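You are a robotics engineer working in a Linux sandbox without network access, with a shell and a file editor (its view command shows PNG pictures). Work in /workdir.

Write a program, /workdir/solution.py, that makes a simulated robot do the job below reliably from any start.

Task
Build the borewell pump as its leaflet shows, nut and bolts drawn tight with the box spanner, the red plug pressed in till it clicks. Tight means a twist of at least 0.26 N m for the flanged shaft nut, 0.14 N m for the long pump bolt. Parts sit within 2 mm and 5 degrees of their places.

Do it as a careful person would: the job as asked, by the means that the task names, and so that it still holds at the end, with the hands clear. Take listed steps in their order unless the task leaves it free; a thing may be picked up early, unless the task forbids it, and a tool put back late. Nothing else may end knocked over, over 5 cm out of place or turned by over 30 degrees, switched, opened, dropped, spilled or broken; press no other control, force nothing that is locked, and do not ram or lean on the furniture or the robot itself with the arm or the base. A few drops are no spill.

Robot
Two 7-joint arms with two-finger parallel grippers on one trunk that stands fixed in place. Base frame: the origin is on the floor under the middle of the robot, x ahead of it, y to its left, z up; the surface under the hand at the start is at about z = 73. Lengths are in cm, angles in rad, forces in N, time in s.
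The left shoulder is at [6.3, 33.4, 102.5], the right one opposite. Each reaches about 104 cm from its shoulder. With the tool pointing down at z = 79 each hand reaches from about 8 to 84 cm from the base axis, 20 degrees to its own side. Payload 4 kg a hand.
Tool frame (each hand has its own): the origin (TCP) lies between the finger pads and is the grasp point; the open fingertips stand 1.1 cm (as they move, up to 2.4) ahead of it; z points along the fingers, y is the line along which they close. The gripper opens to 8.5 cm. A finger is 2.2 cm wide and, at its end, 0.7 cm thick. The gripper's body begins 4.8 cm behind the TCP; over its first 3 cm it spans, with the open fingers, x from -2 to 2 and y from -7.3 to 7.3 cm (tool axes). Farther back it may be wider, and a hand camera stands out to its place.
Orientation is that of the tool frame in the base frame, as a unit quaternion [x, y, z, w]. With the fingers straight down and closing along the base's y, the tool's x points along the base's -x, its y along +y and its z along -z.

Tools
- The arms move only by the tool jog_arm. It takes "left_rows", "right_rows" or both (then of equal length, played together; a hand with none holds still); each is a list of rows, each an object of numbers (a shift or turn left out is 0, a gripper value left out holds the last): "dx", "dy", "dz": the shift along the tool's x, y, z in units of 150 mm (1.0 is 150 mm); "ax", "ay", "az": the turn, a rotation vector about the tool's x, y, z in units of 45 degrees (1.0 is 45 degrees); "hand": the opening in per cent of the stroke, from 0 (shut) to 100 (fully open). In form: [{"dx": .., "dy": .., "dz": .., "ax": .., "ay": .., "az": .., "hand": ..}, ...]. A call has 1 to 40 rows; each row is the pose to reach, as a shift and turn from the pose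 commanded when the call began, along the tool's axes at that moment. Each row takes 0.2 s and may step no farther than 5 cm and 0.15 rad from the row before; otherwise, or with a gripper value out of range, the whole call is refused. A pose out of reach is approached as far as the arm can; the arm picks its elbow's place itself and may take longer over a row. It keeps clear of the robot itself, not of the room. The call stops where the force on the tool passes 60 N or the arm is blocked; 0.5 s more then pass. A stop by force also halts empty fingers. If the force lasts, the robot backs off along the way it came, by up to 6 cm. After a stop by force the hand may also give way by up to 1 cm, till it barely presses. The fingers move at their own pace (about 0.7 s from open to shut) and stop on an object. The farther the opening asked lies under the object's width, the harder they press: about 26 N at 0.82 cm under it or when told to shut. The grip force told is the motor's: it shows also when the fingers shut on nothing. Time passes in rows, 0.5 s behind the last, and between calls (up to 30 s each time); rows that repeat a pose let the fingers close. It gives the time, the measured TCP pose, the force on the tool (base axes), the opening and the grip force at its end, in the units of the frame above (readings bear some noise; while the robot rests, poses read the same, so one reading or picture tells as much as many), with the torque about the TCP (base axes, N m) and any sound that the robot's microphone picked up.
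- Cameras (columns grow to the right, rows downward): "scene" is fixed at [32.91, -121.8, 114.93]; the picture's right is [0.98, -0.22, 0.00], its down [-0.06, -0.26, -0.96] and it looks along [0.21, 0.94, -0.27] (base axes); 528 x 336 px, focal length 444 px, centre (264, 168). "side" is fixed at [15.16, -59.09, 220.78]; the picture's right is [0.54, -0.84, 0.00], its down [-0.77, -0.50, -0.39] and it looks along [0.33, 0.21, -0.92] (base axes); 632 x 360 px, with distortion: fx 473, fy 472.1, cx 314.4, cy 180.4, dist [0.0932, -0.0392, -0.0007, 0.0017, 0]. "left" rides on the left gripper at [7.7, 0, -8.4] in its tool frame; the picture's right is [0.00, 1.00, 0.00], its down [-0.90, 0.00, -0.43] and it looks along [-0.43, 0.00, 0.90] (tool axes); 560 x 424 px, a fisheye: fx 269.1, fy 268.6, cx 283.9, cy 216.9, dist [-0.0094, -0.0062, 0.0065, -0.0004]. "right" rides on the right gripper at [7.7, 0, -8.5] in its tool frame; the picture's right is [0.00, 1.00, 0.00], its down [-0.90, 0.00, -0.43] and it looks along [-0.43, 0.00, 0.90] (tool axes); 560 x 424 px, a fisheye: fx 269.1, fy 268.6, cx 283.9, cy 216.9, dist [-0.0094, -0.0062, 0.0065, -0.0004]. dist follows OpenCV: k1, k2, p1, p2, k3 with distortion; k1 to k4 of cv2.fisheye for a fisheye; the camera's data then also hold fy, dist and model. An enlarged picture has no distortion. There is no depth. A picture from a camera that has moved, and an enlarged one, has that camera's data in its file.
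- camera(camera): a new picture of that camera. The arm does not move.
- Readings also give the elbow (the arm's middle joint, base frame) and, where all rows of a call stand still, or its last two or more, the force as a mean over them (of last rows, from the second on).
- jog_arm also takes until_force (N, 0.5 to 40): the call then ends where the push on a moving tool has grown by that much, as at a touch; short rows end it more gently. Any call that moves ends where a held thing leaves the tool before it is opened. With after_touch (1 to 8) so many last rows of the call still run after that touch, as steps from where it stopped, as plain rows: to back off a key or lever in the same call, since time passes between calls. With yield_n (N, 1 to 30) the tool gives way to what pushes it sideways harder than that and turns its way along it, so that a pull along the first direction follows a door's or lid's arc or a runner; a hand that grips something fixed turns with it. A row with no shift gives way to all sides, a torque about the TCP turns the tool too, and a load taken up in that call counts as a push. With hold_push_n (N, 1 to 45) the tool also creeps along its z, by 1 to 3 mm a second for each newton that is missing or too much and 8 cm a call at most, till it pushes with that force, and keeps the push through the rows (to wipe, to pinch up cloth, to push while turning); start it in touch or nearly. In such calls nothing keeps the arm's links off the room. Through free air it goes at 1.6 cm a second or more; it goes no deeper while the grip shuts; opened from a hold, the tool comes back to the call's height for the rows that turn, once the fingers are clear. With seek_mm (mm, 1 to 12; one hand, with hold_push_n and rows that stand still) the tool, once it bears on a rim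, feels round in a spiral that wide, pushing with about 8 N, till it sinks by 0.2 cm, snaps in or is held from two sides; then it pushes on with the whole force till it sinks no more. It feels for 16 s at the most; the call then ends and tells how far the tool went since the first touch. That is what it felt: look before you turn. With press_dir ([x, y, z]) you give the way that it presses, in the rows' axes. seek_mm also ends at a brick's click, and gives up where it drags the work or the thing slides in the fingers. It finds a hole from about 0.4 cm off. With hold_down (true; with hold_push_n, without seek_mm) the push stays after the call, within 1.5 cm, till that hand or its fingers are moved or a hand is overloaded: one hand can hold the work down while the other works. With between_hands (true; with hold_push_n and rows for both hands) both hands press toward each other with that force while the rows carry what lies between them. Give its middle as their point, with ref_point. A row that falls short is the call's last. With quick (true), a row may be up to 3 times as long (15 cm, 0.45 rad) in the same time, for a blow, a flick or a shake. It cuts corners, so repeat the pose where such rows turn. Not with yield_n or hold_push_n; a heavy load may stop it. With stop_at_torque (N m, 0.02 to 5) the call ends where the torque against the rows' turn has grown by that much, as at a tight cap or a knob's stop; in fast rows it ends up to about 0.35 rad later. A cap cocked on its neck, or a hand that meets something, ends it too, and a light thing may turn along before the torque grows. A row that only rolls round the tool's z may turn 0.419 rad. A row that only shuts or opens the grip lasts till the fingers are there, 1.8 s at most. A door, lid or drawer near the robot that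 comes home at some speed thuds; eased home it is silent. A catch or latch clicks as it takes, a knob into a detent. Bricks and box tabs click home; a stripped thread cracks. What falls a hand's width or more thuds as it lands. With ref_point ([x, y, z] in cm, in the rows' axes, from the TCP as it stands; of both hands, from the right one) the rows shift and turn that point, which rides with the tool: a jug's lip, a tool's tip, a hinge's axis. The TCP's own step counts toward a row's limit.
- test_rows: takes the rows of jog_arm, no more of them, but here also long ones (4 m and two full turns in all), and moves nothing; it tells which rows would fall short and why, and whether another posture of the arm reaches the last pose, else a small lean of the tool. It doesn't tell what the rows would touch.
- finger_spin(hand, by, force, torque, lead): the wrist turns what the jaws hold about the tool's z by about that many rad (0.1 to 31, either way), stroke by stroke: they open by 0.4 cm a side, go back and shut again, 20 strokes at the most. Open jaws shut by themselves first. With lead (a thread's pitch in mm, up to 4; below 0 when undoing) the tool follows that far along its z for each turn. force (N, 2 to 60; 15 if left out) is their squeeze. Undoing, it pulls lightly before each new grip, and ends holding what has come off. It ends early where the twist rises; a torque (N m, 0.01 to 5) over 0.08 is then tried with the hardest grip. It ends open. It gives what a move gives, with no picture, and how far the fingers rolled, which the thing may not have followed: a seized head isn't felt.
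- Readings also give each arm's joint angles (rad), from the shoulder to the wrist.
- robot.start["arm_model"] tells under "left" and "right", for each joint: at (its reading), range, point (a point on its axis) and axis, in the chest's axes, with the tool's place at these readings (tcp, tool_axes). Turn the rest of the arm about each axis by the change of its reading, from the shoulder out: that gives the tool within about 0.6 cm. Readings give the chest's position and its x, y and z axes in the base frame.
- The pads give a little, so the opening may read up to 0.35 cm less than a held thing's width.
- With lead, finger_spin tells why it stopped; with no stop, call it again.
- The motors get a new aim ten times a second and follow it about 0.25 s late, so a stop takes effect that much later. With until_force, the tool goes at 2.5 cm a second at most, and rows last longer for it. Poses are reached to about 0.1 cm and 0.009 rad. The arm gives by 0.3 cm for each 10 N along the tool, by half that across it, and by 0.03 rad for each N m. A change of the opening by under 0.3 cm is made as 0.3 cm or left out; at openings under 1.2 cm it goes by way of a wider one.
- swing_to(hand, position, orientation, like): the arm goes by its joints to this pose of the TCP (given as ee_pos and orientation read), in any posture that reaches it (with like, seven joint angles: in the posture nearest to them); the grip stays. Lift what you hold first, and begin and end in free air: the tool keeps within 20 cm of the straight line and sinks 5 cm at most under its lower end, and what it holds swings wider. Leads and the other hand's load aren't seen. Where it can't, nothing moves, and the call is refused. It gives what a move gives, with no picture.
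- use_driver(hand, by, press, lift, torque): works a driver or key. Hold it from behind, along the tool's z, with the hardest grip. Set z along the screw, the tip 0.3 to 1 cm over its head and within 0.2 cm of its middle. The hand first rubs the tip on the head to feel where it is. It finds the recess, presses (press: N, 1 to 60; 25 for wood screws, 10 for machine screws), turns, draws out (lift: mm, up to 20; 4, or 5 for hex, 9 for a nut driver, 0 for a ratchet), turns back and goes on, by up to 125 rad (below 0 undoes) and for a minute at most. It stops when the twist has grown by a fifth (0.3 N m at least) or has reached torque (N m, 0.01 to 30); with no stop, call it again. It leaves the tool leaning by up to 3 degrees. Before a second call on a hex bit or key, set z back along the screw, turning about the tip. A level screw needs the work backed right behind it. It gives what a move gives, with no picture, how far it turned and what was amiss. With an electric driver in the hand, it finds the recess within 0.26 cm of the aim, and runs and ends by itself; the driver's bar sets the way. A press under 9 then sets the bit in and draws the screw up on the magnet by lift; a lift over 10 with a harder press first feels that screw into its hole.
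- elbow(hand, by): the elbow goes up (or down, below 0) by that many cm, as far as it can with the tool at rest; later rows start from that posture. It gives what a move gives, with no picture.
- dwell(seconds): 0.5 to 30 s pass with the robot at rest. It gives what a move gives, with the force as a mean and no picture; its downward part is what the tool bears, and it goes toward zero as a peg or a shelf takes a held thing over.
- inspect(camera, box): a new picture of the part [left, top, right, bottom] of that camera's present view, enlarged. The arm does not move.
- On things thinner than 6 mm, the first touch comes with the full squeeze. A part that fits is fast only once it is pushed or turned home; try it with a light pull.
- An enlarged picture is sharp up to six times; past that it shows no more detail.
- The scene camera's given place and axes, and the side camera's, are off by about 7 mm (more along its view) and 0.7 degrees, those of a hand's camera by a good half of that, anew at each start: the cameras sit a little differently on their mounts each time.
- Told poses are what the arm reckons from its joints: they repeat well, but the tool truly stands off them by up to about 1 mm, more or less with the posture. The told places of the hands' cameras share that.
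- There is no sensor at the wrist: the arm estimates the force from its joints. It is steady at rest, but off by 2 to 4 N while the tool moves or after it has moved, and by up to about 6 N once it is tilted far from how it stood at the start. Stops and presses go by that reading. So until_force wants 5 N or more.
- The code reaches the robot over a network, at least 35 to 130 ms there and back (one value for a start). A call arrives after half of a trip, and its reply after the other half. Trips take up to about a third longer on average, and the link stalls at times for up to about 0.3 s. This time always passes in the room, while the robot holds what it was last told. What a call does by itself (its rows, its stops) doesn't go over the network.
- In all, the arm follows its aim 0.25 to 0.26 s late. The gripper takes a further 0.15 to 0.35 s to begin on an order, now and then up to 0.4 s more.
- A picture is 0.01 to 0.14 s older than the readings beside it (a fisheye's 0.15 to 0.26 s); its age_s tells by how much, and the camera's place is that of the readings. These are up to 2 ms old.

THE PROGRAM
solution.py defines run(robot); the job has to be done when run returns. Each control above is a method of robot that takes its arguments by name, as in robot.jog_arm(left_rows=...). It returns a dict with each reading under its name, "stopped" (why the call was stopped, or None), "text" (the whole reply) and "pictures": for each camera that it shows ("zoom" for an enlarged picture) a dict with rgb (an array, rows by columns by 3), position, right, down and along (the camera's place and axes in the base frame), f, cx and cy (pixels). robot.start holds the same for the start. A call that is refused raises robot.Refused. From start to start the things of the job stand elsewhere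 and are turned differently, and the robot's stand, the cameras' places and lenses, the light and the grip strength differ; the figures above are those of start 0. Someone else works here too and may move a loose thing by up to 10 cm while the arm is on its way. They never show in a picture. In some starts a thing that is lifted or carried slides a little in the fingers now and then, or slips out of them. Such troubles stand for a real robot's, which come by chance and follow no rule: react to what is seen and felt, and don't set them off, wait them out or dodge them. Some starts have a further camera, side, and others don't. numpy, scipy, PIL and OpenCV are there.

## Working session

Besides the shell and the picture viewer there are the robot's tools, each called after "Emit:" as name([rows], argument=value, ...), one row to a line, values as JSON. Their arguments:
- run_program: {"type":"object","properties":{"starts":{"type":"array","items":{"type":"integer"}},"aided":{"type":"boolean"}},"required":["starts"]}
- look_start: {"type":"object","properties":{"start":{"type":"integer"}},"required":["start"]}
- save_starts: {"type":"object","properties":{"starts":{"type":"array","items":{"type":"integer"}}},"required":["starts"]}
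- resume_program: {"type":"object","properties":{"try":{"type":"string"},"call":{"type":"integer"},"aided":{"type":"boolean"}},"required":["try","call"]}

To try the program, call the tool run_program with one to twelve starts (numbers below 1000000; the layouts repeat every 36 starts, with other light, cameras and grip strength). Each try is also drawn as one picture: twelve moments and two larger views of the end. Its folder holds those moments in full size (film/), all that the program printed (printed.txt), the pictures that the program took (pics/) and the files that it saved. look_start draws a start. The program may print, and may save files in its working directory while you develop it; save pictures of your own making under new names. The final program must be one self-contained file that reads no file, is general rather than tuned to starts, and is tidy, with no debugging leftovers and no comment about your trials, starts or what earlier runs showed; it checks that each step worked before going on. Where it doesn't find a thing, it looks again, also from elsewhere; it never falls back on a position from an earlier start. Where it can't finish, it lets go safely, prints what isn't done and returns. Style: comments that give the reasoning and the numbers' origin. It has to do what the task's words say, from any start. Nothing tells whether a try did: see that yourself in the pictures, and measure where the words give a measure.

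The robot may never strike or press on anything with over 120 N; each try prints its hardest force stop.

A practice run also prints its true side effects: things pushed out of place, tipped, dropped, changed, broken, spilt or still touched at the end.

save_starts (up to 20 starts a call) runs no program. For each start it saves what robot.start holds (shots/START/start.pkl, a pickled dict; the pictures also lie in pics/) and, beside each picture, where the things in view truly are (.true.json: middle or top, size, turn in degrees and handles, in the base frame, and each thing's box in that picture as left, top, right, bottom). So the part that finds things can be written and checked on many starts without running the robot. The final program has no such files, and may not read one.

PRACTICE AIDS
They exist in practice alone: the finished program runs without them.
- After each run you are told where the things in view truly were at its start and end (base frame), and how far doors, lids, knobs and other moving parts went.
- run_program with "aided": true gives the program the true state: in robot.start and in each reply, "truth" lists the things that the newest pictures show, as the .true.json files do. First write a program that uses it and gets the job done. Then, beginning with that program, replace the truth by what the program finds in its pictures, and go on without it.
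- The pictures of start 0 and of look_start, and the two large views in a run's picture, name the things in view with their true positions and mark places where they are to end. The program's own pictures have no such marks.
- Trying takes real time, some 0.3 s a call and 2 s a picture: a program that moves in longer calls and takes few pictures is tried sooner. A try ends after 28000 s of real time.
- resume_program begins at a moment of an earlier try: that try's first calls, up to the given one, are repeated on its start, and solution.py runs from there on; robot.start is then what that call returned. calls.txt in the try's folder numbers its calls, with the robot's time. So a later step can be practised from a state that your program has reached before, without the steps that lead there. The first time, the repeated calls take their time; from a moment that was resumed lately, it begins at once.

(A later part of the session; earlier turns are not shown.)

```bash
cd /workdir; cat src/d_hand.py; cat src/h_picker.py
```

```text
# ---------------------------------------------------------------- one arm

UPPER_ARM, FOREARM, WRIST = 42.07, 31.43, 30.95  # Link lengths of the arm model; the last ends at the TCP.
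STROKE = 8.5
PLUMB = 25.5 * DEG  # With the fingers leaning this much, the hand's camera looks straight down.


class Hand:
    """An arm with its gripper and camera. `pose` is where the tool was last sent or seen: rows
    are reckoned from it, so that the noise of the readings stays out of the moves."""

    def __init__(self, robot, side):
        self.robot, self.side = robot, side
        self.read(robot.start)
        self.pose = self.measured
        self.lens = View(robot.start['pictures'][side])
        self.mounts = [self.measured.inv() @ self.lens.told]
        self.fix = Pose([0, 0, 0])
        self.chest = Pose(robot.start['chest position'], np.transpose(robot.start['chest axes']))
        self.model = {key: np.array(value, float) for key, value in robot.start['arm_model'][side].items()}
        self.shoulder = self.chest(self.model['point'][1])
        self.inward = -np.sign(self.shoulder[1])  # Headings grow toward the other arm by this sign.

    def read(self, reply):
        def own(key):
            return np.array(reply[f'{self.side}_{key}'], float)
        self.reply = reply
        self.measured = Pose(own('ee_pos'), Rotation.from_quat(own('orientation')).as_matrix())
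        self.force, self.torque, self.joints = own('force'), own('wrist_torque'), own('joint angles')
        self.width = float(own('gripper_width'))
        return reply

    def said(self, words):
        return words in self.reply['text']

    @property
    def mount(self):
        """The camera's told pose in the tool frame, as a mean over all pictures so far."""
        first = self.mounts[0]
        return first.nudged(np.median([mount.beyond(first) for mount in self.mounts], axis=0))

    def bearing(self, point):
        return math.atan2(point[1] - self.shoulder[1], point[0] - self.shoulder[0])

    def heading(self, pose):
        """The way that the camera's side faces, within half a turn of straight out from the
        shoulder; the wrist's dead zone lies at that half turn."""
        out = self.bearing(pose.p)
        return out + wrap(math.atan2(pose.R[0, 1], -pose.R[1, 1]) - out)

    def bend(self, pose):
        """How far the wrist bends at this pose with the elbow up; None if it is out of reach."""
        span = pose.p - WRIST * pose.R[:, 2] - self.shoulder
        d = np.linalg.norm(span)
        if not 27 < d < UPPER_ARM + FOREARM - 0.9:  # Near full stretch the arm gets inexact.
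            return None
        along = (UPPER_ARM ** 2 - FOREARM ** 2 + d * d) / (2 * d)
        elbow = span * along / d + math.sqrt(UPPER_ARM ** 2 - along ** 2) * unit(UP - span * span[2] / d ** 2)
        bend = math.acos(np.clip(unit(span - elbow) @ pose.R[:, 2], -1, 1))
        return bend if bend < 1.95 else None  # The joint ends at 2.04 rad.

    def tool_at(self, joints):
        """The tool's pose at these joint angles, by the arm model."""
        model, pose = self.model, self.chest
        for point, axis, turn in zip(model['point'], model['axis'], joints - model['at']):
            pose = pose @ Pose([0, 0, 0]).turned(spin(axis * turn), point)
        return pose @ Pose(model['tcp'], model['tool_axes'].T)

    def posture(self, pose, like=None):
        """Joint angles for a pose, with the elbow up and all joints well within their ranges.
        Of the wrist's two ways to get there it takes the easier, or the one `like` has."""
        low, high = self.model['range'].T

        def strain(joints):
            miss = self.tool_at(joints).beyond(pose) * np.repeat([3, 100], 3)
            return np.r_[miss, joints[2], 0.5 * joints[4], (joints[4:] / 2.4) ** 4]

        seeds = [like[4:]] if like is not None else itertools.product([0], (1, -1), (2, -2))
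        arm = [self.bearing(pose.p) * self.inward, 0.6, 0, 1.4]
        return min((least_squares(strain, [*arm, *seed], bounds=(low, high), ftol=1e-3) for seed in seeds),
                   key=lambda found: found.cost).x

    def reaches(self, poses):
        """Whether the arm, in the posture that it has now, could follow these poses."""
        picked = np.unique(np.linspace(0, len(poses) - 1, 40).astype(int))
        text = self.robot.test_rows(**self.rows([poses[i] for i in picked]))['text']
        if 'fall short' in text: print('   TEST', self.joints.round(2), text[-200:])  # DBG
        return 'fall short' not in text

    def glide(self, start, goal, step, turn=0.13):
        """Poses from start to goal, at most `step` cm and `turn` rad apart."""
        swivel = self.heading(goal) - self.heading(start)
        rest = Rotation.from_matrix(start.R.T @ about_z(-swivel) @ goal.R).as_rotvec()
        n = max(1, math.ceil(max(np.linalg.norm(goal.p - start.p) / step,
                                 (abs(swivel) + np.linalg.norm(rest)) / turn)))
        return [Pose(start.p + t * (goal.p - start.p), about_z(t * swivel) @ start.R @ spin(t * rest))
                for t in np.arange(1, n + 1) / n]

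    def rows(self, poses, opening=None):
        rows = []
        for pose in poses:
            by = (self.pose.inv() @ pose).beyond(Pose([0, 0, 0])) / np.repeat([15, 45 * DEG], 3)
            rows.append(dict(zip(('dx', 'dy', 'dz', 'ax', 'ay', 'az'), by.tolist())))
            if opening is not None:
                rows[-1]['hand'] = float(np.clip(100 * opening / STROKE, 0, 100))
        return {self.side + '_rows': rows}

    def follow(self, poses, opening=None, **options):
        """Plays the poses as rows; False if the arm was stopped or fell short."""
        for i in range(0, len(poses), 40):
            reply = self.read(self.robot.jog_arm(**self.rows(poses[i:i + 40], opening), **options))
            self.pose = poses[i:i + 40][-1]
            off = self.measured.beyond(self.pose)
            halted = reply['stopped'] or self.said('stopped in row')
            if halted or np.linalg.norm(off[:3]) > 0.6 or np.linalg.norm(off[3:]) > 0.04 or 'hold_push_n' in options:
                if not halted and 'hold_push_n' not in options: print('   OFF', off, self.joints, reply['text'].split('\n')[:2], reply['text'].split('\n')[-2:])  # DBG
                self.pose = self.measured
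                return False
        return True

    def move(self, goal, step=2.0, **options):
        return self.follow(self.glide(self.pose, goal, step), **options)

    def shift(self, by, step=1.0, **options):
        return self.move(self.pose.moved(by), step, **options)

    def grip(self, opening):
        self.follow([self.pose], opening)
        return self.width

    def swing(self, joints):
        """Goes to these joint angles, in stages so short that the way is the straight one.
        A stage that is refused, as happens where the wrist is stretched out, is skipped."""
        for stride in (0.9, 0.4):
            for stage in np.linspace(self.joints, joints, int(np.abs(joints - self.joints).max() / stride) + 2)[1:]:
                pose = self.tool_at(stage)
                with contextlib.suppress(self.robot.Refused):
                    self.read(self.robot.swing_to(hand=self.side, position=pose.p.tolist(), like=stage.tolist(),
                                                  orientation=Rotation.from_matrix(pose.R).as_quat().tolist()))
                    self.pose = self.measured
            print('   swung', self.joints.round(2), 'off %.2f' % np.abs(self.joints - joints).max())  # DBG
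            if np.abs(self.joints - joints).max() < 0.5:
                return

    def aimed(self, eye, heading, lean=PLUMB):
        """The tool pose that puts the camera at `eye`."""
        R = hand_axes(heading, lean)
        return Pose(eye - R @ self.mount.p, R)

    def look(self, points=None, radius=0.0):
        """A picture; if points are given, enlarged to show `radius` cm around each."""
        # Pictures lag by up to 0.26 s, so the arm has to have been at rest for that long.
        self.read(self.robot.dwell(seconds=0.5))
        if points is None:
            picture = self.robot.camera(camera=self.side)['pictures'][self.side]
        else:
            camera = self.pose @ self.mount @ self.fix
            size, points = self.lens.size, np.atleast_2d(points)
            at = self.lens.project(points, camera)
            around = self.lens.f[0] * radius / np.maximum(np.linalg.norm(points - camera.p, axis=1), radius)[:, None]
            low, high = (at - around).min(0), (at + around).max(0)
            half = int(np.clip((high - low).max() / 2, 40, size[1] // 2))
            u, v = np.clip((low + high) / 2, half, size - half).astype(int).tolist()
            reply = self.robot.inspect(camera=self.side, box=[u - half, v - half, u + half, v + half])
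            picture = reply['pictures']['zoom']
        view = View(picture, self.fix, opening=self.width)
        self.mounts.append(self.measured.inv() @ view.told)
        self.pose = view.tool = view.told @ self.mount.inv()
        return view


# ---------------------------------------------------------------- taking hold of things

SIDEWAYS = np.arange(-45, 61, 5) * DEG  # The leans at which the hand clears the table.


def grasp_at(thing, heading, lean):
    """The tool pose whose pads take the thing, their lowest corners at its `floor` height."""
    R, floor = swing_onto(UP, thing.pose.R[:, 2]) @ hand_axes(heading, lean), thing.kind.floor
    back = np.clip(1.3 * math.sin(lean), -0.65, 0.65)  # Leaning pads hold more of a low wall near their lower edge.
    if thing.kind is WASHER and not thing.perched:  # Off its peg, only the pads' very ends get at it.
        floor, back = 0.15, 0.85 * np.sign(lean)
    point = thing.pose([0, 0, floor + (1.1 - abs(back)) * abs(math.sin(lean))])
    return Pose(point - R @ [-back, 0, fingertip(thing.kind.width)], R)


def next_tilts(thing):
    """One grasp tilts a thing by 100 degrees at the most, so one that is upside down goes by
    way of its side. The squat ones right themselves from 30 degrees."""
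    return np.array([90] if thing.pose.tilt > 140 * DEG else [0] if thing.kind in LONG else [0, 15, 30]) * DEG


class Picker(Arm):
    """An arm that picks things up, stands them upright and pushes them along."""

    def grasps(self, thing, leans, rise=0.0):
        """The clear grasps of an upright thing, each with its cost; the first leans are best."""
        kind, points, found = thing.kind, grasp_skin(thing.kind.width), []
        least = 0.15
        if kind is WASHER and not thing.perched:  # It may lie on the tray, which the fingertips then have to brush.
            leans, least = (0, 10, -10, 20, -20, 30), -0.1
        maps = [self.room.heights(least, -0.6, thing, brush=0.45 * (kind is BOLT)),
                *(self.room.heights(margin, -0.6, thing) for margin in (0.5, 1.0, 2.0))]
        if kind in (NUT, SPANNER):  # The pads go on two flats.
            headings = thing.pose.yaw + np.arange(0, 6.2, kind.period)
        else:
            headings = self.bearing(thing.pose.p) + np.arange(-160, 161, 10) * DEG
        for (rank, lean), heading in itertools.product(enumerate(leans), headings):
            grasp = grasp_at(thing, heading, lean * DEG).moved(rise * UP)
            cost = (self.awkward(grasp) + self.awkward(grasp.moved(HOVER * UP))) / 2 + 0.5 * rank
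            if cost < math.inf:
                tight = sum(self.room.shortfall(tops, self.body(grasp, points)) > 0 for tops in maps)
                if tight < len(maps):
                    found.append((cost + 0.4 * tight ** 2, grasp))
        return sorted(found, key=lambda way: way[0])

    def can_carry(self, thing, grasp, width, goal):
        """Whether there are ways to the grasp, and on from there with the thing."""
        return (self.route(grasp, goal, width, Thing(thing.kind, grasp.inv() @ thing.pose), thing)
                and self.route(self.berth, grasp.moved(HOVER * UP), width + GAPE, None, thing))

    def plan_grasp(self, thing, leans, target):
        """The best grasp from which the thing can be brought to the target, or None."""
        kind, plans = thing.kind, self.grasps(thing, leans)

        def delivery(grasp):
            return self.delivery(grasp.inv() @ thing.pose, target, kind.period)

        if kind is HEAD:  # Its lugs leave only two ways to set it down.
            plans.sort(key=lambda plan: plan[0] + self.awkward(delivery(plan[1])))
        for cost, grasp in plans[:20]:
            if self.can_carry(thing, grasp, kind.width, delivery(grasp)):
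                print('   plan', kind.name, 'cost %.1f lean %.0f turn %.0f' % (cost, math.asin(grasp.R[2, 0]) / DEG, (self.heading(grasp) - self.bearing(grasp.p)) / DEG))  # DBG
                return grasp
        return None

    def holds(self, thing, waists):
        """The clear grasps by which a thing can be moved, each with its width. They close level
        and square to its axis, so that leaning the hand tilts the thing by as much."""
        kind, axis = thing.kind, thing.pose.R[:, 2]
        if not thing.tipped:
            leans = (20, 10, 30, 0, 40, 45, 50, -15, -30, 55, -40)
            # Next to something low, such as a screw's head, the pads take it 3 mm higher up.
            grasps = self.grasps(thing, leans) or self.grasps(thing, leans, 0.3 * (kind is not WASHER))
            return [(grasp, kind.width) for _, grasp in grasps]
        maps, points = [self.room.heights(margin, 0, thing) for margin in (0.1, 0.6)], thing.pose(kind.points)
        headings = (math.atan2(axis[1], axis[0]) + np.array([0, math.pi]) if abs(axis[2]) < 0.98
                    else thing.pose.yaw + np.arange(0, 360, 15) * DEG)
        swept, found = np.vstack([points - down * UP for down in range(4)]), []
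        for z, width in waists:
            waist, fingers = thing.pose([0, 0, z]), grasp_skin(width)
            for heading, lean, share in itertools.product(headings, SIDEWAYS, (1, 0.6)):
                # The waist lies as far within the pads' edges as the ground allows.
                deep = share * min(1.1, (waist[2] - points[:, 2].min() - 0.1) / (math.cos(lean) + abs(math.sin(lean))))
                R = hand_axes(heading, lean)
                grasp = Pose(waist + R @ [(1.1 - deep) * np.clip(3 * lean, -1, 1), 0, deep - fingertip(width)], R)
                cost = self.awkward(grasp) + self.awkward(grasp.moved(HOVER * UP)) + 3 * (1 - share)
                if cost < math.inf and self.room.shortfall(maps[0], self.body(grasp, fingers)) <= 0:
                    x, y, z = grasp.inv()(swept).T  # No wider part of the thing may be in the fingers' way.
                    if not ((np.abs(x) < 1.2) & (np.abs(y) > width / 2 + 0.25) & (z < fingertip(width) + 0.1)).any():
                        tight = self.room.shortfall(maps[1], self.body(grasp, fingers)) > 0
                        found.append((cost + 5 * tight, grasp, width))
        return [way[1:] for way in sorted(found, key=lambda way: way[0])]

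    def tiltings(self, thing, tilts):
        """The ways to bring a thing to one of these tilts: grasp, width and the hand's last lean."""
        # A bolt cannot be stood on the table; it has to come upright in a grip that it can be fitted with.
        for_good = thing.kind is BOLT and 0 in tilts
        holds = self.holds(thing, thing.kind.waists[:1 if for_good else None])
        for tilt in tilts:
            ways = []
            for (grasp, width), sign in itertools.product(holds, (1, -1) if tilt else (1,)):
                out, axis = np.cross(UP, grasp.R[:, 1]), thing.pose.R[:, 2]
                lean = math.asin(grasp.R[2, 0])
                last = lean + wrap(math.atan2(axis @ out, axis[2]) - sign * tilt)
                if SIDEWAYS[0] <= last <= (-20 * DEG if for_good else SIDEWAYS[-1]):
                    # The best grasps come first, but so do leans well within their range.
                    cost = thing.tipped * max(abs(lean - 0.15), abs(last - 0.15)) + 0.01 * len(ways)
                    if thing.kind is SPANNER:  # It topples if the hand cannot take it right down to the table.
                        height = hand_axes(0, last)[2]
                        cost += 2 * max(height @ grasp.inv()(thing.pose.p) - (grasp_skin(width) @ height).min(), 0)
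                    ways.append((cost + 0.05 * self.awkward(grasp), grasp, width, last))
            yield from (way[1:] for way in sorted(ways, key=lambda way: way[0])[:12])

    def plan_turn(self, thing, spots):
        """A grasp, its width and the tool pose that sets the thing down on one of these spots:
        upright, or else so that the next grasp gets it on. None if there is no such way."""
        room, kind = self.room, thing.kind
        tops = room.heights(1.5, 0, thing)
        as_it_is = kind.rests[0] * DEG if kind in LONG else thing.pose.tilt
        for grasp, width, lean in self.tiltings(thing, [as_it_is] if kind is BOLT else [*next_tilts(thing), as_it_is]):
            load, fingers, ends = Thing(kind, grasp.inv() @ thing.pose), grasp_skin(width), 0
            for spot, turn in itertools.product(spots, (90, 60, 120, -90, 30, 0)):
                R = hand_axes(self.bearing(spot) + turn * DEG * self.inward, lean)
                laid = Thing(kind, kind.resting(spot + 0.05 * UP, R @ load.pose.R))
                place = laid.pose @ load.pose.inv()
                place = place.moved(max(room.table + 0.15 - place(fingers)[:, 2].min(), 0) * UP)
                if (ends < 3 and self.awkward(place) < 4
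                        and room.shortfall(tops, np.vstack([self.body(place, fingers), laid.hull + UP])) <= 0
                        and (not laid.tipped or any(self.tiltings(laid, next_tilts(laid))))):
                    if self.can_carry(thing, grasp, width, place):
                        print('   turn', self.side, kind.name, 'tilt %.0f -> %.0f' % (thing.pose.tilt / DEG, laid.pose.tilt / DEG), 'lean %.0f -> %.0f' % (math.asin(grasp.R[2, 0]) / DEG, lean / DEG), 'head %.0f' % (self.heading(grasp) / DEG), 'turn', turn, 'at', spot[:2], 'drop %.1f' % ((place @ load.pose).p[2] - laid.pose.p[2]))  # DBG
                        return grasp, width, place
                    ends += 1  # After three places in vain, it is the grasp that leaves no way.
        return None

    def take(self, thing, grasp, width):
        """Goes down to the grasp and shuts the jaws; False if they do not close on the thing."""
        kind = thing.kind
        self.travel(grasp.moved(HOVER * UP), width + GAPE)
        self.move(grasp, 0.5, until_force=10)
        there = math.dist(self.pose.p, grasp.p) < 0.3
        if there and kind in (WASHER, BOLT) and not thing.perched:
            self.shift(-0.7 * UP, 0.1, until_force=6)  # These are so low that the fingertips have to touch the ground.
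        # An opening 0.9 cm under the width gives the full squeeze.
        if there and abs(self.grip(max(width - 0.9, 0)) - width) < 0.3:
            pose = self.pose.inv() @ thing.pose
            self.load = Thing(kind, pose.moved(-pose([0, 0, kind.floor]) * [0, 1, 0]))  # The jaws centre it.
            self.taken, self.held = thing, self.width
            self.room.things.remove(thing)
            return True
        print('   missed', self.width, self.pose.beyond(grasp)[:3])  # DBG
        self.shunned.append(grasp)
        thing.misses += 1
        self.grip(width + GAPE)
        self.shift(HOVER * UP)
        return False

    def set_down(self, place):
        """Stands the load on the table, with the tool at this pose."""
        self.travel(place.moved(2.5 * UP))
        self.ease(place, until_force=8)
        thing = self.let_go(self.pose @ self.load.pose, loose=True)
        thing.begun, thing.perched = True, thing.kind is SPANNER and not thing.tipped
        self.move(self.pose @ Pose(-HOVER * UP), 1.0)  # Straight back, nothing of it is in the fingers' way.

    def turn(self, thing, grasp, width, place):
        if self.take(thing, grasp, width):
            self.set_down(place)

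    def can_push(self, start, goal, tops):
        """Whether the shut hand has room and reach for this straight push, and for the ways to and from it."""
        if not all((self.bend(pose) or 0) > 0.3 and abs(self.heading(pose) - self.bearing(pose.p)) < 150 * DEG
                   for pose in (start, goal)):
            return False
        way = [start] + self.glide(start, goal, 1.5)
        return (all(self.room.shortfall(tops, self.body(pose, FIST)) <= 0 for pose in way)
                and self.route(self.berth, start.moved(HOVER * UP), 0, None) and self.route(goal, self.berth, 0, None))

    def push(self, thing, start, shift):
        self.travel(start.moved(HOVER * UP), 0)
        self.move(start, 0.5, until_force=10)
        if math.dist(self.pose.p, start.p) > 0.5:  # The fingers have come down on something.
            self.shunned.append(start)
            thing.misses += 1
            self.shift(3 * UP)
            return
        self.shift(shift, 0.5, until_force=15)
        thing.pose = thing.pose.moved((self.pose.p - start.p - RUN_UP * unit(shift)) * [1, 1, 0])
        thing.begun = True

    def retire(self):
        """Puts back whatever the hand still holds, and goes out of the way."""
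        if self.load:
            self.set_down(self.taken.pose @ self.load.pose.inv())
        self.travel(self.berth)
```

```bash
cd /workdir; cat src/i_finder.py; cat src/k_run.py
```

```text
# ---------------------------------------------------------------- finding the parts

SEEN = 0.4  # Fits that score less than this are not trusted: true ones reach 0.55 to 0.8.
SURE = 0.6  # A part that scores less may lie otherwise than was thought.
# Where the camera goes for a round of pictures, as bearing (degrees) and distance from the shoulder.
STATIONS = ((0, 48), (22, 66), (45, 45), (-10, 32), (-38, 52), (-20, 68), (3, 68))
# The parts as they are sought: those that are hardest to mistake come first.
ON_TABLE = [VALVE, *[BOWL] * 4, HEAD, *[IMPELLER] * 4, POPPET, PLUG, SLEEVE]
ON_PERCHES = [SPANNER, BOLT, BOLT, WASHER, NUT]


def guesses_at(thing, tilt, table):
    """The poses that a thing may have near its place, if it rests at this tilt."""
    kind = thing.kind
    if tilt % 180:
        turns = np.arange(0, 360, max(6, 400 / min(tilt, 180 - tilt)))
    else:
        turns = np.arange(0, max(kind.period / DEG, 1), 10)
    # The head rolls till one of its lugs is on the table; the nut lies on a flat.
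    rolls = {(HEAD, 90): (-32, -16, 0, 16, 32, 90), (HEAD, 124): (-30, 0, 30), (NUT, 116): (30,)}.get(
        (kind, tilt), (0, 30) if kind is NUT and tilt % 180 else (0,))
    place = np.r_[thing.middle[:2], thing.pose.p[2] if thing.perched and not tilt else table]
    return [kind.resting(place, about_z(turn * DEG) @ spin([0, tilt * DEG, 0]) @ about_z(roll * DEG))
            for turn in turns for roll in rolls]


def attitude(views, thing, table):
    """The best fit to two pictures among all the ways in which a thing can lie."""
    kind, shape, fits = thing.kind, thing.kind.shape, []
    spread = leeway([0.3, 0.3, 0.02], [3, 3, 4])
    # The nut and the washer may also hang askew on a peg. If nothing matches well, it may lean on something.
    likely = (0, 20, *(40, 60) * (kind in ON_PERCHES), *kind.rests)
    leaning = [tilt for tilt in (40, 60, 115, 140, 160) if tilt < max(kind.rests) and tilt not in likely]
    for tilt in (*likely, *leaning):
        if tilt in leaning and max(fit.score for _, fit in fits) > 0.5:
            break
        found = sorted((slide(views[0], shape, pose, 2.5, spread) for pose in guesses_at(thing, tilt, table)),
                       key=lambda pair: -pair[0])
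        tried = []
        for _, pose in found:
            if len(tried) < 4 and all(np.linalg.norm(pose.beyond(other)[3:]) > 25 * DEG for other in tried):
                tried.append(pose)
                pose = refine(views[:1], shape, pose, spread, 0.15).pose
                # How far along the first line of sight it lies shows in the second picture.
                along = leeway([0.02, 0.02, 0.5], 0, swing_onto(UP, unit(views[0].cam.p - pose.p)))
                depths = [pose.nudged(along[:, 2] * k) for k in range(-2, 5)]
                pose = locate(views[1], shape, depths, 0.15, along, 1).pose
                pose = refine(views, shape, pose, leeway(0.2, 5), 0.12).pose
                a, b = (refine([view], shape, pose, leeway(0.04, 0.5)) for view in views)
                # What shows in only one picture is not there; nor what shows only along one line, as on a seam.
                score = min((a.score + b.score) / 2, 2 * a.score, 2 * b.score, 0.85 * (a.least + b.least))
                # Of two fits that match as well, the one that explains more edges is the true one.
                edges = sum(len(view.edge_points(shape, pose)[0]) for view in views)
                fits.append(((score - 0.3) * edges, Fit(pose, score)))
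    print('   study', kind.name, ' '.join('%.0f:%.2f:%.0f' % (fit.pose.tilt / DEG, fit.score, m) for m, fit in sorted(fits, key=lambda pair: -pair[0])[:5]))  # DBG
    return max(fits, key=lambda pair: pair[0])[1]


class Finder:
    """Keeps track of the things on the table, with the camera of the right arm. That arm does
    the work: only it reaches over the pump with the fingers down."""

    def __init__(self, robot):
        self.robot, self.room = robot, Room()
        self.hand, self.left = Picker(robot, 'right', self.room), Picker(robot, 'left', self.room)
        self.wanted = ON_TABLE + ON_PERCHES
        self.base = self.rack = None
        self.tours = 0

    def tour(self):
        """A round of pictures; each round is taken from places a little off those of the last."""
        turn, rise = ((0, 0), (7, 3), (-7, 0))[self.tours % 3]
        self.tours += 1
        views = []
        for bearing, distance in STATIONS:
            self.hand.travel(self.hand.station((bearing + turn) * DEG, distance - rise, 35 + rise), STROKE)
            views.append(self.hand.look())
        return views

    def set_up(self):
        """Finds what is fixed to the table, sets the camera by the base, and finds the parts."""
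        views = self.tour()
        survey = Survey(views, self.room)
        self.room.things = [survey.fixture(kind) for kind in (BASE, LEAFLET)]
        self.base = calibrate(self.hand, self.room.things[0].pose)
        self.room.table = self.base.p[2]
        for view in views:
            view.cam = view.told @ self.hand.fix
        survey = Survey(views, self.room)
        self.room.edge = survey.edge
        self.room.things = [Thing(BASE, self.base), survey.fixture(LEAFLET)]
        for thing in self.room.things:
            survey.claim(thing)
        rack = survey.fixture(RACK)
        handles = survey.sightings(SPANNER, lift=0.4, least=0.1)
        survey.claim(rack)
        tray = survey.fixture(TRAY)
        washers = survey.sightings(WASHER, lift=1.5)
        if not handles or not washers:
            raise Trouble('the spanner or the washer is nowhere to be seen')
        # Rack and tray look alike from both ends; the spanner and the washer tell which is which.
        for thing, mark, end in ((rack, handles[0], -1), (tray, washers[0], 1)):
            if thing.pose.inv()(mark.p)[1] * end < 0:
                thing.pose = thing.pose @ Pose([0, 0, 0], about_z(math.pi))
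        self.rack = rack.pose
        perches = [(SPANNER, handles[0]), (WASHER, washers[0]), (NUT, tray.pose @ Pose([0, -2.5, 1.2])),
                   *[(BOLT, rack.pose @ hole) for hole in BOLT_HOLES]]
        self.room.things += [rack, tray] + [Thing(SCREW, thing.pose @ Pose([0, end * (thing.kind.bulk[1] + 1.1), 0]))
                                            for thing in (rack, tray) for end in (-1, 1)]
        self.room.things += [Thing(kind, pose, loose=True, perched=True) for kind, pose in perches]
        self.take_stock(survey)

    def take_stock(self, survey, refuted=()):
        """Finds the parts that lie on the table, bar at places where a close look has found none."""
        self.room.things = [thing for thing in self.room.things if thing.perched or not thing.loose]
        for kinds in (ON_TABLE, ON_PERCHES):
            # What stood in the rack or on the tray may have fallen onto these, so it is sought there too.
            bare = (RACK, TRAY) if kinds is ON_PERCHES else ()
            survey.claim_only(thing for thing in self.room.things if thing.kind not in bare)
            for search, kind in itertools.product((survey.standing, survey.fallen), dict.fromkeys(kinds)):
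                missing = self.wanted.count(kind) - len(self.spare(kind))
                wrong = [thing.middle[:2] for thing in refuted if thing.kind is kind]
                if not missing:
                    continue
                found = [Thing(kind, pose, loose=True) for pose in search(kind, missing + len(wrong))]
                found = [thing for thing in found if all(math.dist(thing.middle[:2], p) > 1.5 for p in wrong)]
                for thing in found[:missing]:
                    self.room.things.append(thing)
                    survey.claim(thing)
        print('   stock', [(t.kind.name[:4] + '~' * int(t.tipped), *t.middle[:2].round(1)) for t in self.room.things if t.loose and not t.perched])  # DBG

    def spare(self, kind):
        return [thing for thing in self.room.things if thing.kind is kind and thing.loose]

    def examine(self, thing):
        """Measures an upright thing from close by, and gives the score of the fit."""
        kind, pose = thing.kind, thing.pose
        yaw = 8 if kind.period else 0
        if kind is BOLT:  # It leans in its hole.
            view = self.hand.look([pose([0, 0, 8]), pose([0, 0, kind.face])], 1.6)
            spread = leeway([0.15, 0.15, 0.1], [2, 2, yaw], pivot=2 * UP)
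        else:
            view = self.hand.look(pose([0, 0, kind.face]), max(kind.bulk[:2]) + kind.radius + 1.5)
            spread = leeway([0.3, 0.3, 0.1], [kind is SPANNER, kind is SPANNER, yaw])
        view.screen = RACK.shape, self.rack
        fit = locate(view, kind.shape, kind.turnings(pose, 30), 1.4, spread, 7)
        if fit.score > SEEN:  # One picture tells depth poorly, but the height that it stands at is known.
            ray = fit.pose([0, 0, kind.face]) - view.cam.p
            thing.pose = fit.pose.moved(ray * (pose.p[2] - fit.pose.p[2]) / ray[2])
        return fit.score

    def two_views(self, thing, point, earlier=()):
        kind, views = thing.kind, []
        size = PIVOT if kind in LONG else max(kind.height / 2, kind.radius + kind.bulk[1])
        for pose in self.hand.vantages(thing, point, 16 + size, earlier):
            self.hand.travel(pose, STROKE)
            views.append(self.hand.look(point, size + 2.5))
        return views

    def study(self, thing):
        """Finds how a thing lies, from two sides; False if it is not there."""
        kind, table = thing.kind, self.room.table
        views = self.two_views(thing, thing.pose(PIVOT * UP) if kind in LONG else thing.middle)
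        fit = trace(views, thing, self.room) if kind in LONG else attitude(views, thing, table)
        if kind not in LONG and 0.27 < fit.score < SEEN:  # In doubt, that place is looked at from two more sides.
            maybe = Thing(kind, fit.pose)
            fit = max(fit, attitude(self.two_views(thing, maybe.middle, views), maybe, table), key=lambda f: f.score)
        middle = fit.pose([0, 0, kind.height / 2])
        twins = (twin for twin in self.room.things if twin.kind is kind and twin is not thing)
        if fit.score < (0.43 if kind in LONG else 0.35) or any(math.dist(middle, twin.middle) < 1.5 for twin in twins):
            return False
        if min(map(self.room.inside, Thing(kind, fit.pose).hull)) < 1:  # What shows beyond the table's edge is no part.
            return False
        if fit.pose.tilt < 6 * DEG and kind is not BOLT:  # So slight a tilt is the fit's own error.
            fit.pose = fit.pose.turned(swing_onto(fit.pose.R[:, 2], UP), middle)
        # Heights are the least sure of all; so what is near its perch, the table or the tray's top rests on that.
        thing.perched &= abs(fit.pose.p[2] - thing.pose.p[2]) < 0.5 and fit.pose.tilt < 30 * DEG
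        low = fit.pose(kind.points)[:, 2].min() - table
        if thing.perched:
            sink = fit.pose.p[2] - thing.pose.p[2]
        else:
            sink = low if low < 0.25 else min(low - TRAY.face, 0)
        thing.pose = fit.pose.moved(-sink * UP)
        return True


def run(robot):
    builder = Builder(robot)
    steps = builder.steps()
    try:
        builder.build(steps)
    except builder.mishaps as mishap:
        print(f'Stopped: {mishap}. Not done: ' + ', '.join(name for name, _ in steps) + '.')
    else:
        print('The pump is built.')
    builder.withdraw()
```

```bash
cd /workdir; ls runs/072_start92 | head -30; head -5 runs/072_start92/calls.txt | cut -c1-300; grep -l "other arm" runs/0[5-7]*/log.txt | head -30; cat dbg.py | head -60
```

```text
calls.txt
ck104.txt
ck124.txt
ck144.txt
ck164.txt
ck183.txt
ck208.txt
ck227.txt
ck247.txt
ck266.txt
ck285.txt
ck312.txt
ck374.txt
ck386.txt
ck486.txt
ck505.txt
ck524.txt
ck556.txt
ck602.txt
ck643.txt
ck7.txt
ck732.txt
ck749.txt
ck76.txt
ck768.txt
ck772.txt
f0080_WASHER.pkl
f0084_WASHER.pkl
f0088_WASHER.pkl
f0096_WASHER.pkl
1 8.6 s jog_arm
2 11.1 s jog_arm
3 14.4 s swing_to
4 17.6 s swing_to
5 20.7 s swing_to
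runs/074_start17/log.txt
runs/074_start85/log.txt


# ======================= development only
import pickle as _pk, time as _time, io as _io, base64 as _b64, zlib as _zl, sys as _sys, traceback as _tb
np.set_printoptions(precision=3, suppress=True, linewidth=200, legacy='1.25')
import builtins as _bi
_LOG=open('log.txt','w',buffering=1)
_J=open('joints.txt','w',buffering=1)
say=_bi.print
def print(*a,**k): _bi.print(*a,file=_LOG)
_N={'call':0,'pic':0,'t':0}
def dump(view,name):
    d={k:v for k,v in view.__dict__.items() if k not in('soft','fields','screen')}
    for k in ('told','cam','tool'): d[k]=None if d[k] is None else (d[k].p,d[k].R)
    _pk.dump(d,open(name+'.pkl','wb'))
class _Spy:
    def __init__(s,r): s._r=r; s.start=r.start; s.Refused=r.Refused
    def __getattr__(s,n):
        f=getattr(s._r,n)
        def g(**k):
            _N['call']+=1; rep=f(**k); _N['t']=rep.get('time_s',_N['t'])
            if n in('jog_arm','swing_to','elbow'):
                sd='left' if 'left_rows' in k or k.get('hand')=='left' else 'right'
                _J.write('%d %s %s %d %s\n'%(_N['call'],sd,n,len(k.get(sd+'_rows',[])),' '.join('%.3f'%v for key in('ee_pos','orientation','joint angles','elbow') for v in rep[sd+'_'+key])))
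            if n in('finger_spin','use_driver') or rep.get('stopped') or 'stopped in row' in rep['text'] or 'seek_mm' in k or any(w in rep['text'] for w in('heard',)):
                print('  #%d t%.0f %s'%(_N['call'],_N['t'],n),{a:b for a,b in k.items() if 'rows' not in a},'|',' '.join(l for l in rep['text'].split('\n') if not l.startswith(('left_','right_','chest','time_s','right joints','left joints'))),'F',rep.get('right_force'),'T',rep.get('right_wrist_torque'),'w',rep.get('right_gripper_width'))
            return rep
        return g
_KINDS={k:v for k,v in list(globals().items()) if isinstance(v,Kind)}
def _name(shape): return next((k for k,v in _KINDS.items() if v.shape is shape),'SPANNER' if shape is TUBE else 'HOLE' if shape in(HOLSTER,BOLT_HOLE) else 'EYE' if shape is EYE else 'pump')
_look=Hand.look
def _look2(s,*a,**k):
    v=_look(s,*a,**k); v.n=_N['call']; dump(v,'v%04d'%v.n); return v
Hand.look=_look2
_locate=locate
def locate(view,shape,guesses,*a,**k):
    f=_locate(view,shape,guesses,*a,**k); g=guesses[len(guesses)//2]; who=_sys._getframe(1).f_code.co_name
    if who not in('calibrate','measure_load','attitude'): _show(view,shape,f,g,who)
    return f
_refine=refine
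def refine(views,shape,*a,**k):
    f=_refine(views,shape,*a,**k); fr=_sys._getframe(1)
    if fr.f_code.co_name=='measure_load':
        me=fr.f_back.f_locals['self']
        for v in views: _show(v,shape,f,me.hand.pose@me.hand.load.pose,'held' if v is views[0] else None)
    return f
_attitude=attitude
def attitude(views,thing,table):
    f=_attitude(views,thing,table); _pk.dump((thing.kind.name,thing.pose.p,thing.pose.R,thing.perched,table,[v.n for v in views]),open('s%04d.pkl'%views[0].n,'wb'))
    for v in views: _show(v,thing.kind.shape,f,thing.pose,None)
    print('  #%d,%d study %s %.2f tilt %.0f'%(views[0].n,views[1].n,thing.kind.name,f.score,f.pose.tilt/DEG),'mid',f.pose([0,0,thing.kind.height/2]).round(2),'low %.2f'%(f.pose(thing.kind.points)[:,2].min()-table))
    return f
_trace=trace
def trace(views,thing,room):
    f=_trace(views,thing,room); kind,near,table=thing.kind,thing.pose,room.table
    if len(views)==2:
        _pk.dump((kind.name,near.p,near.R,False,table,[v.n for v in views]),open('s%04d.pkl'%views[0].n,'wb'))
        for v in views: _show(v,kind.shape,f,near,None)
        print('  #%d,%d trace %s %.2f tilt %.0f'%(views[0].n,views[1].n,kind.name,f.score,f.pose.tilt/DEG),'mid',f.pose([0,0,kind.height/2]).round(2),'low %.2f'%(f.pose(kind.points)[:,2].min()-table),'axis',f.pose.R[:,2].round(2))
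    return f
```

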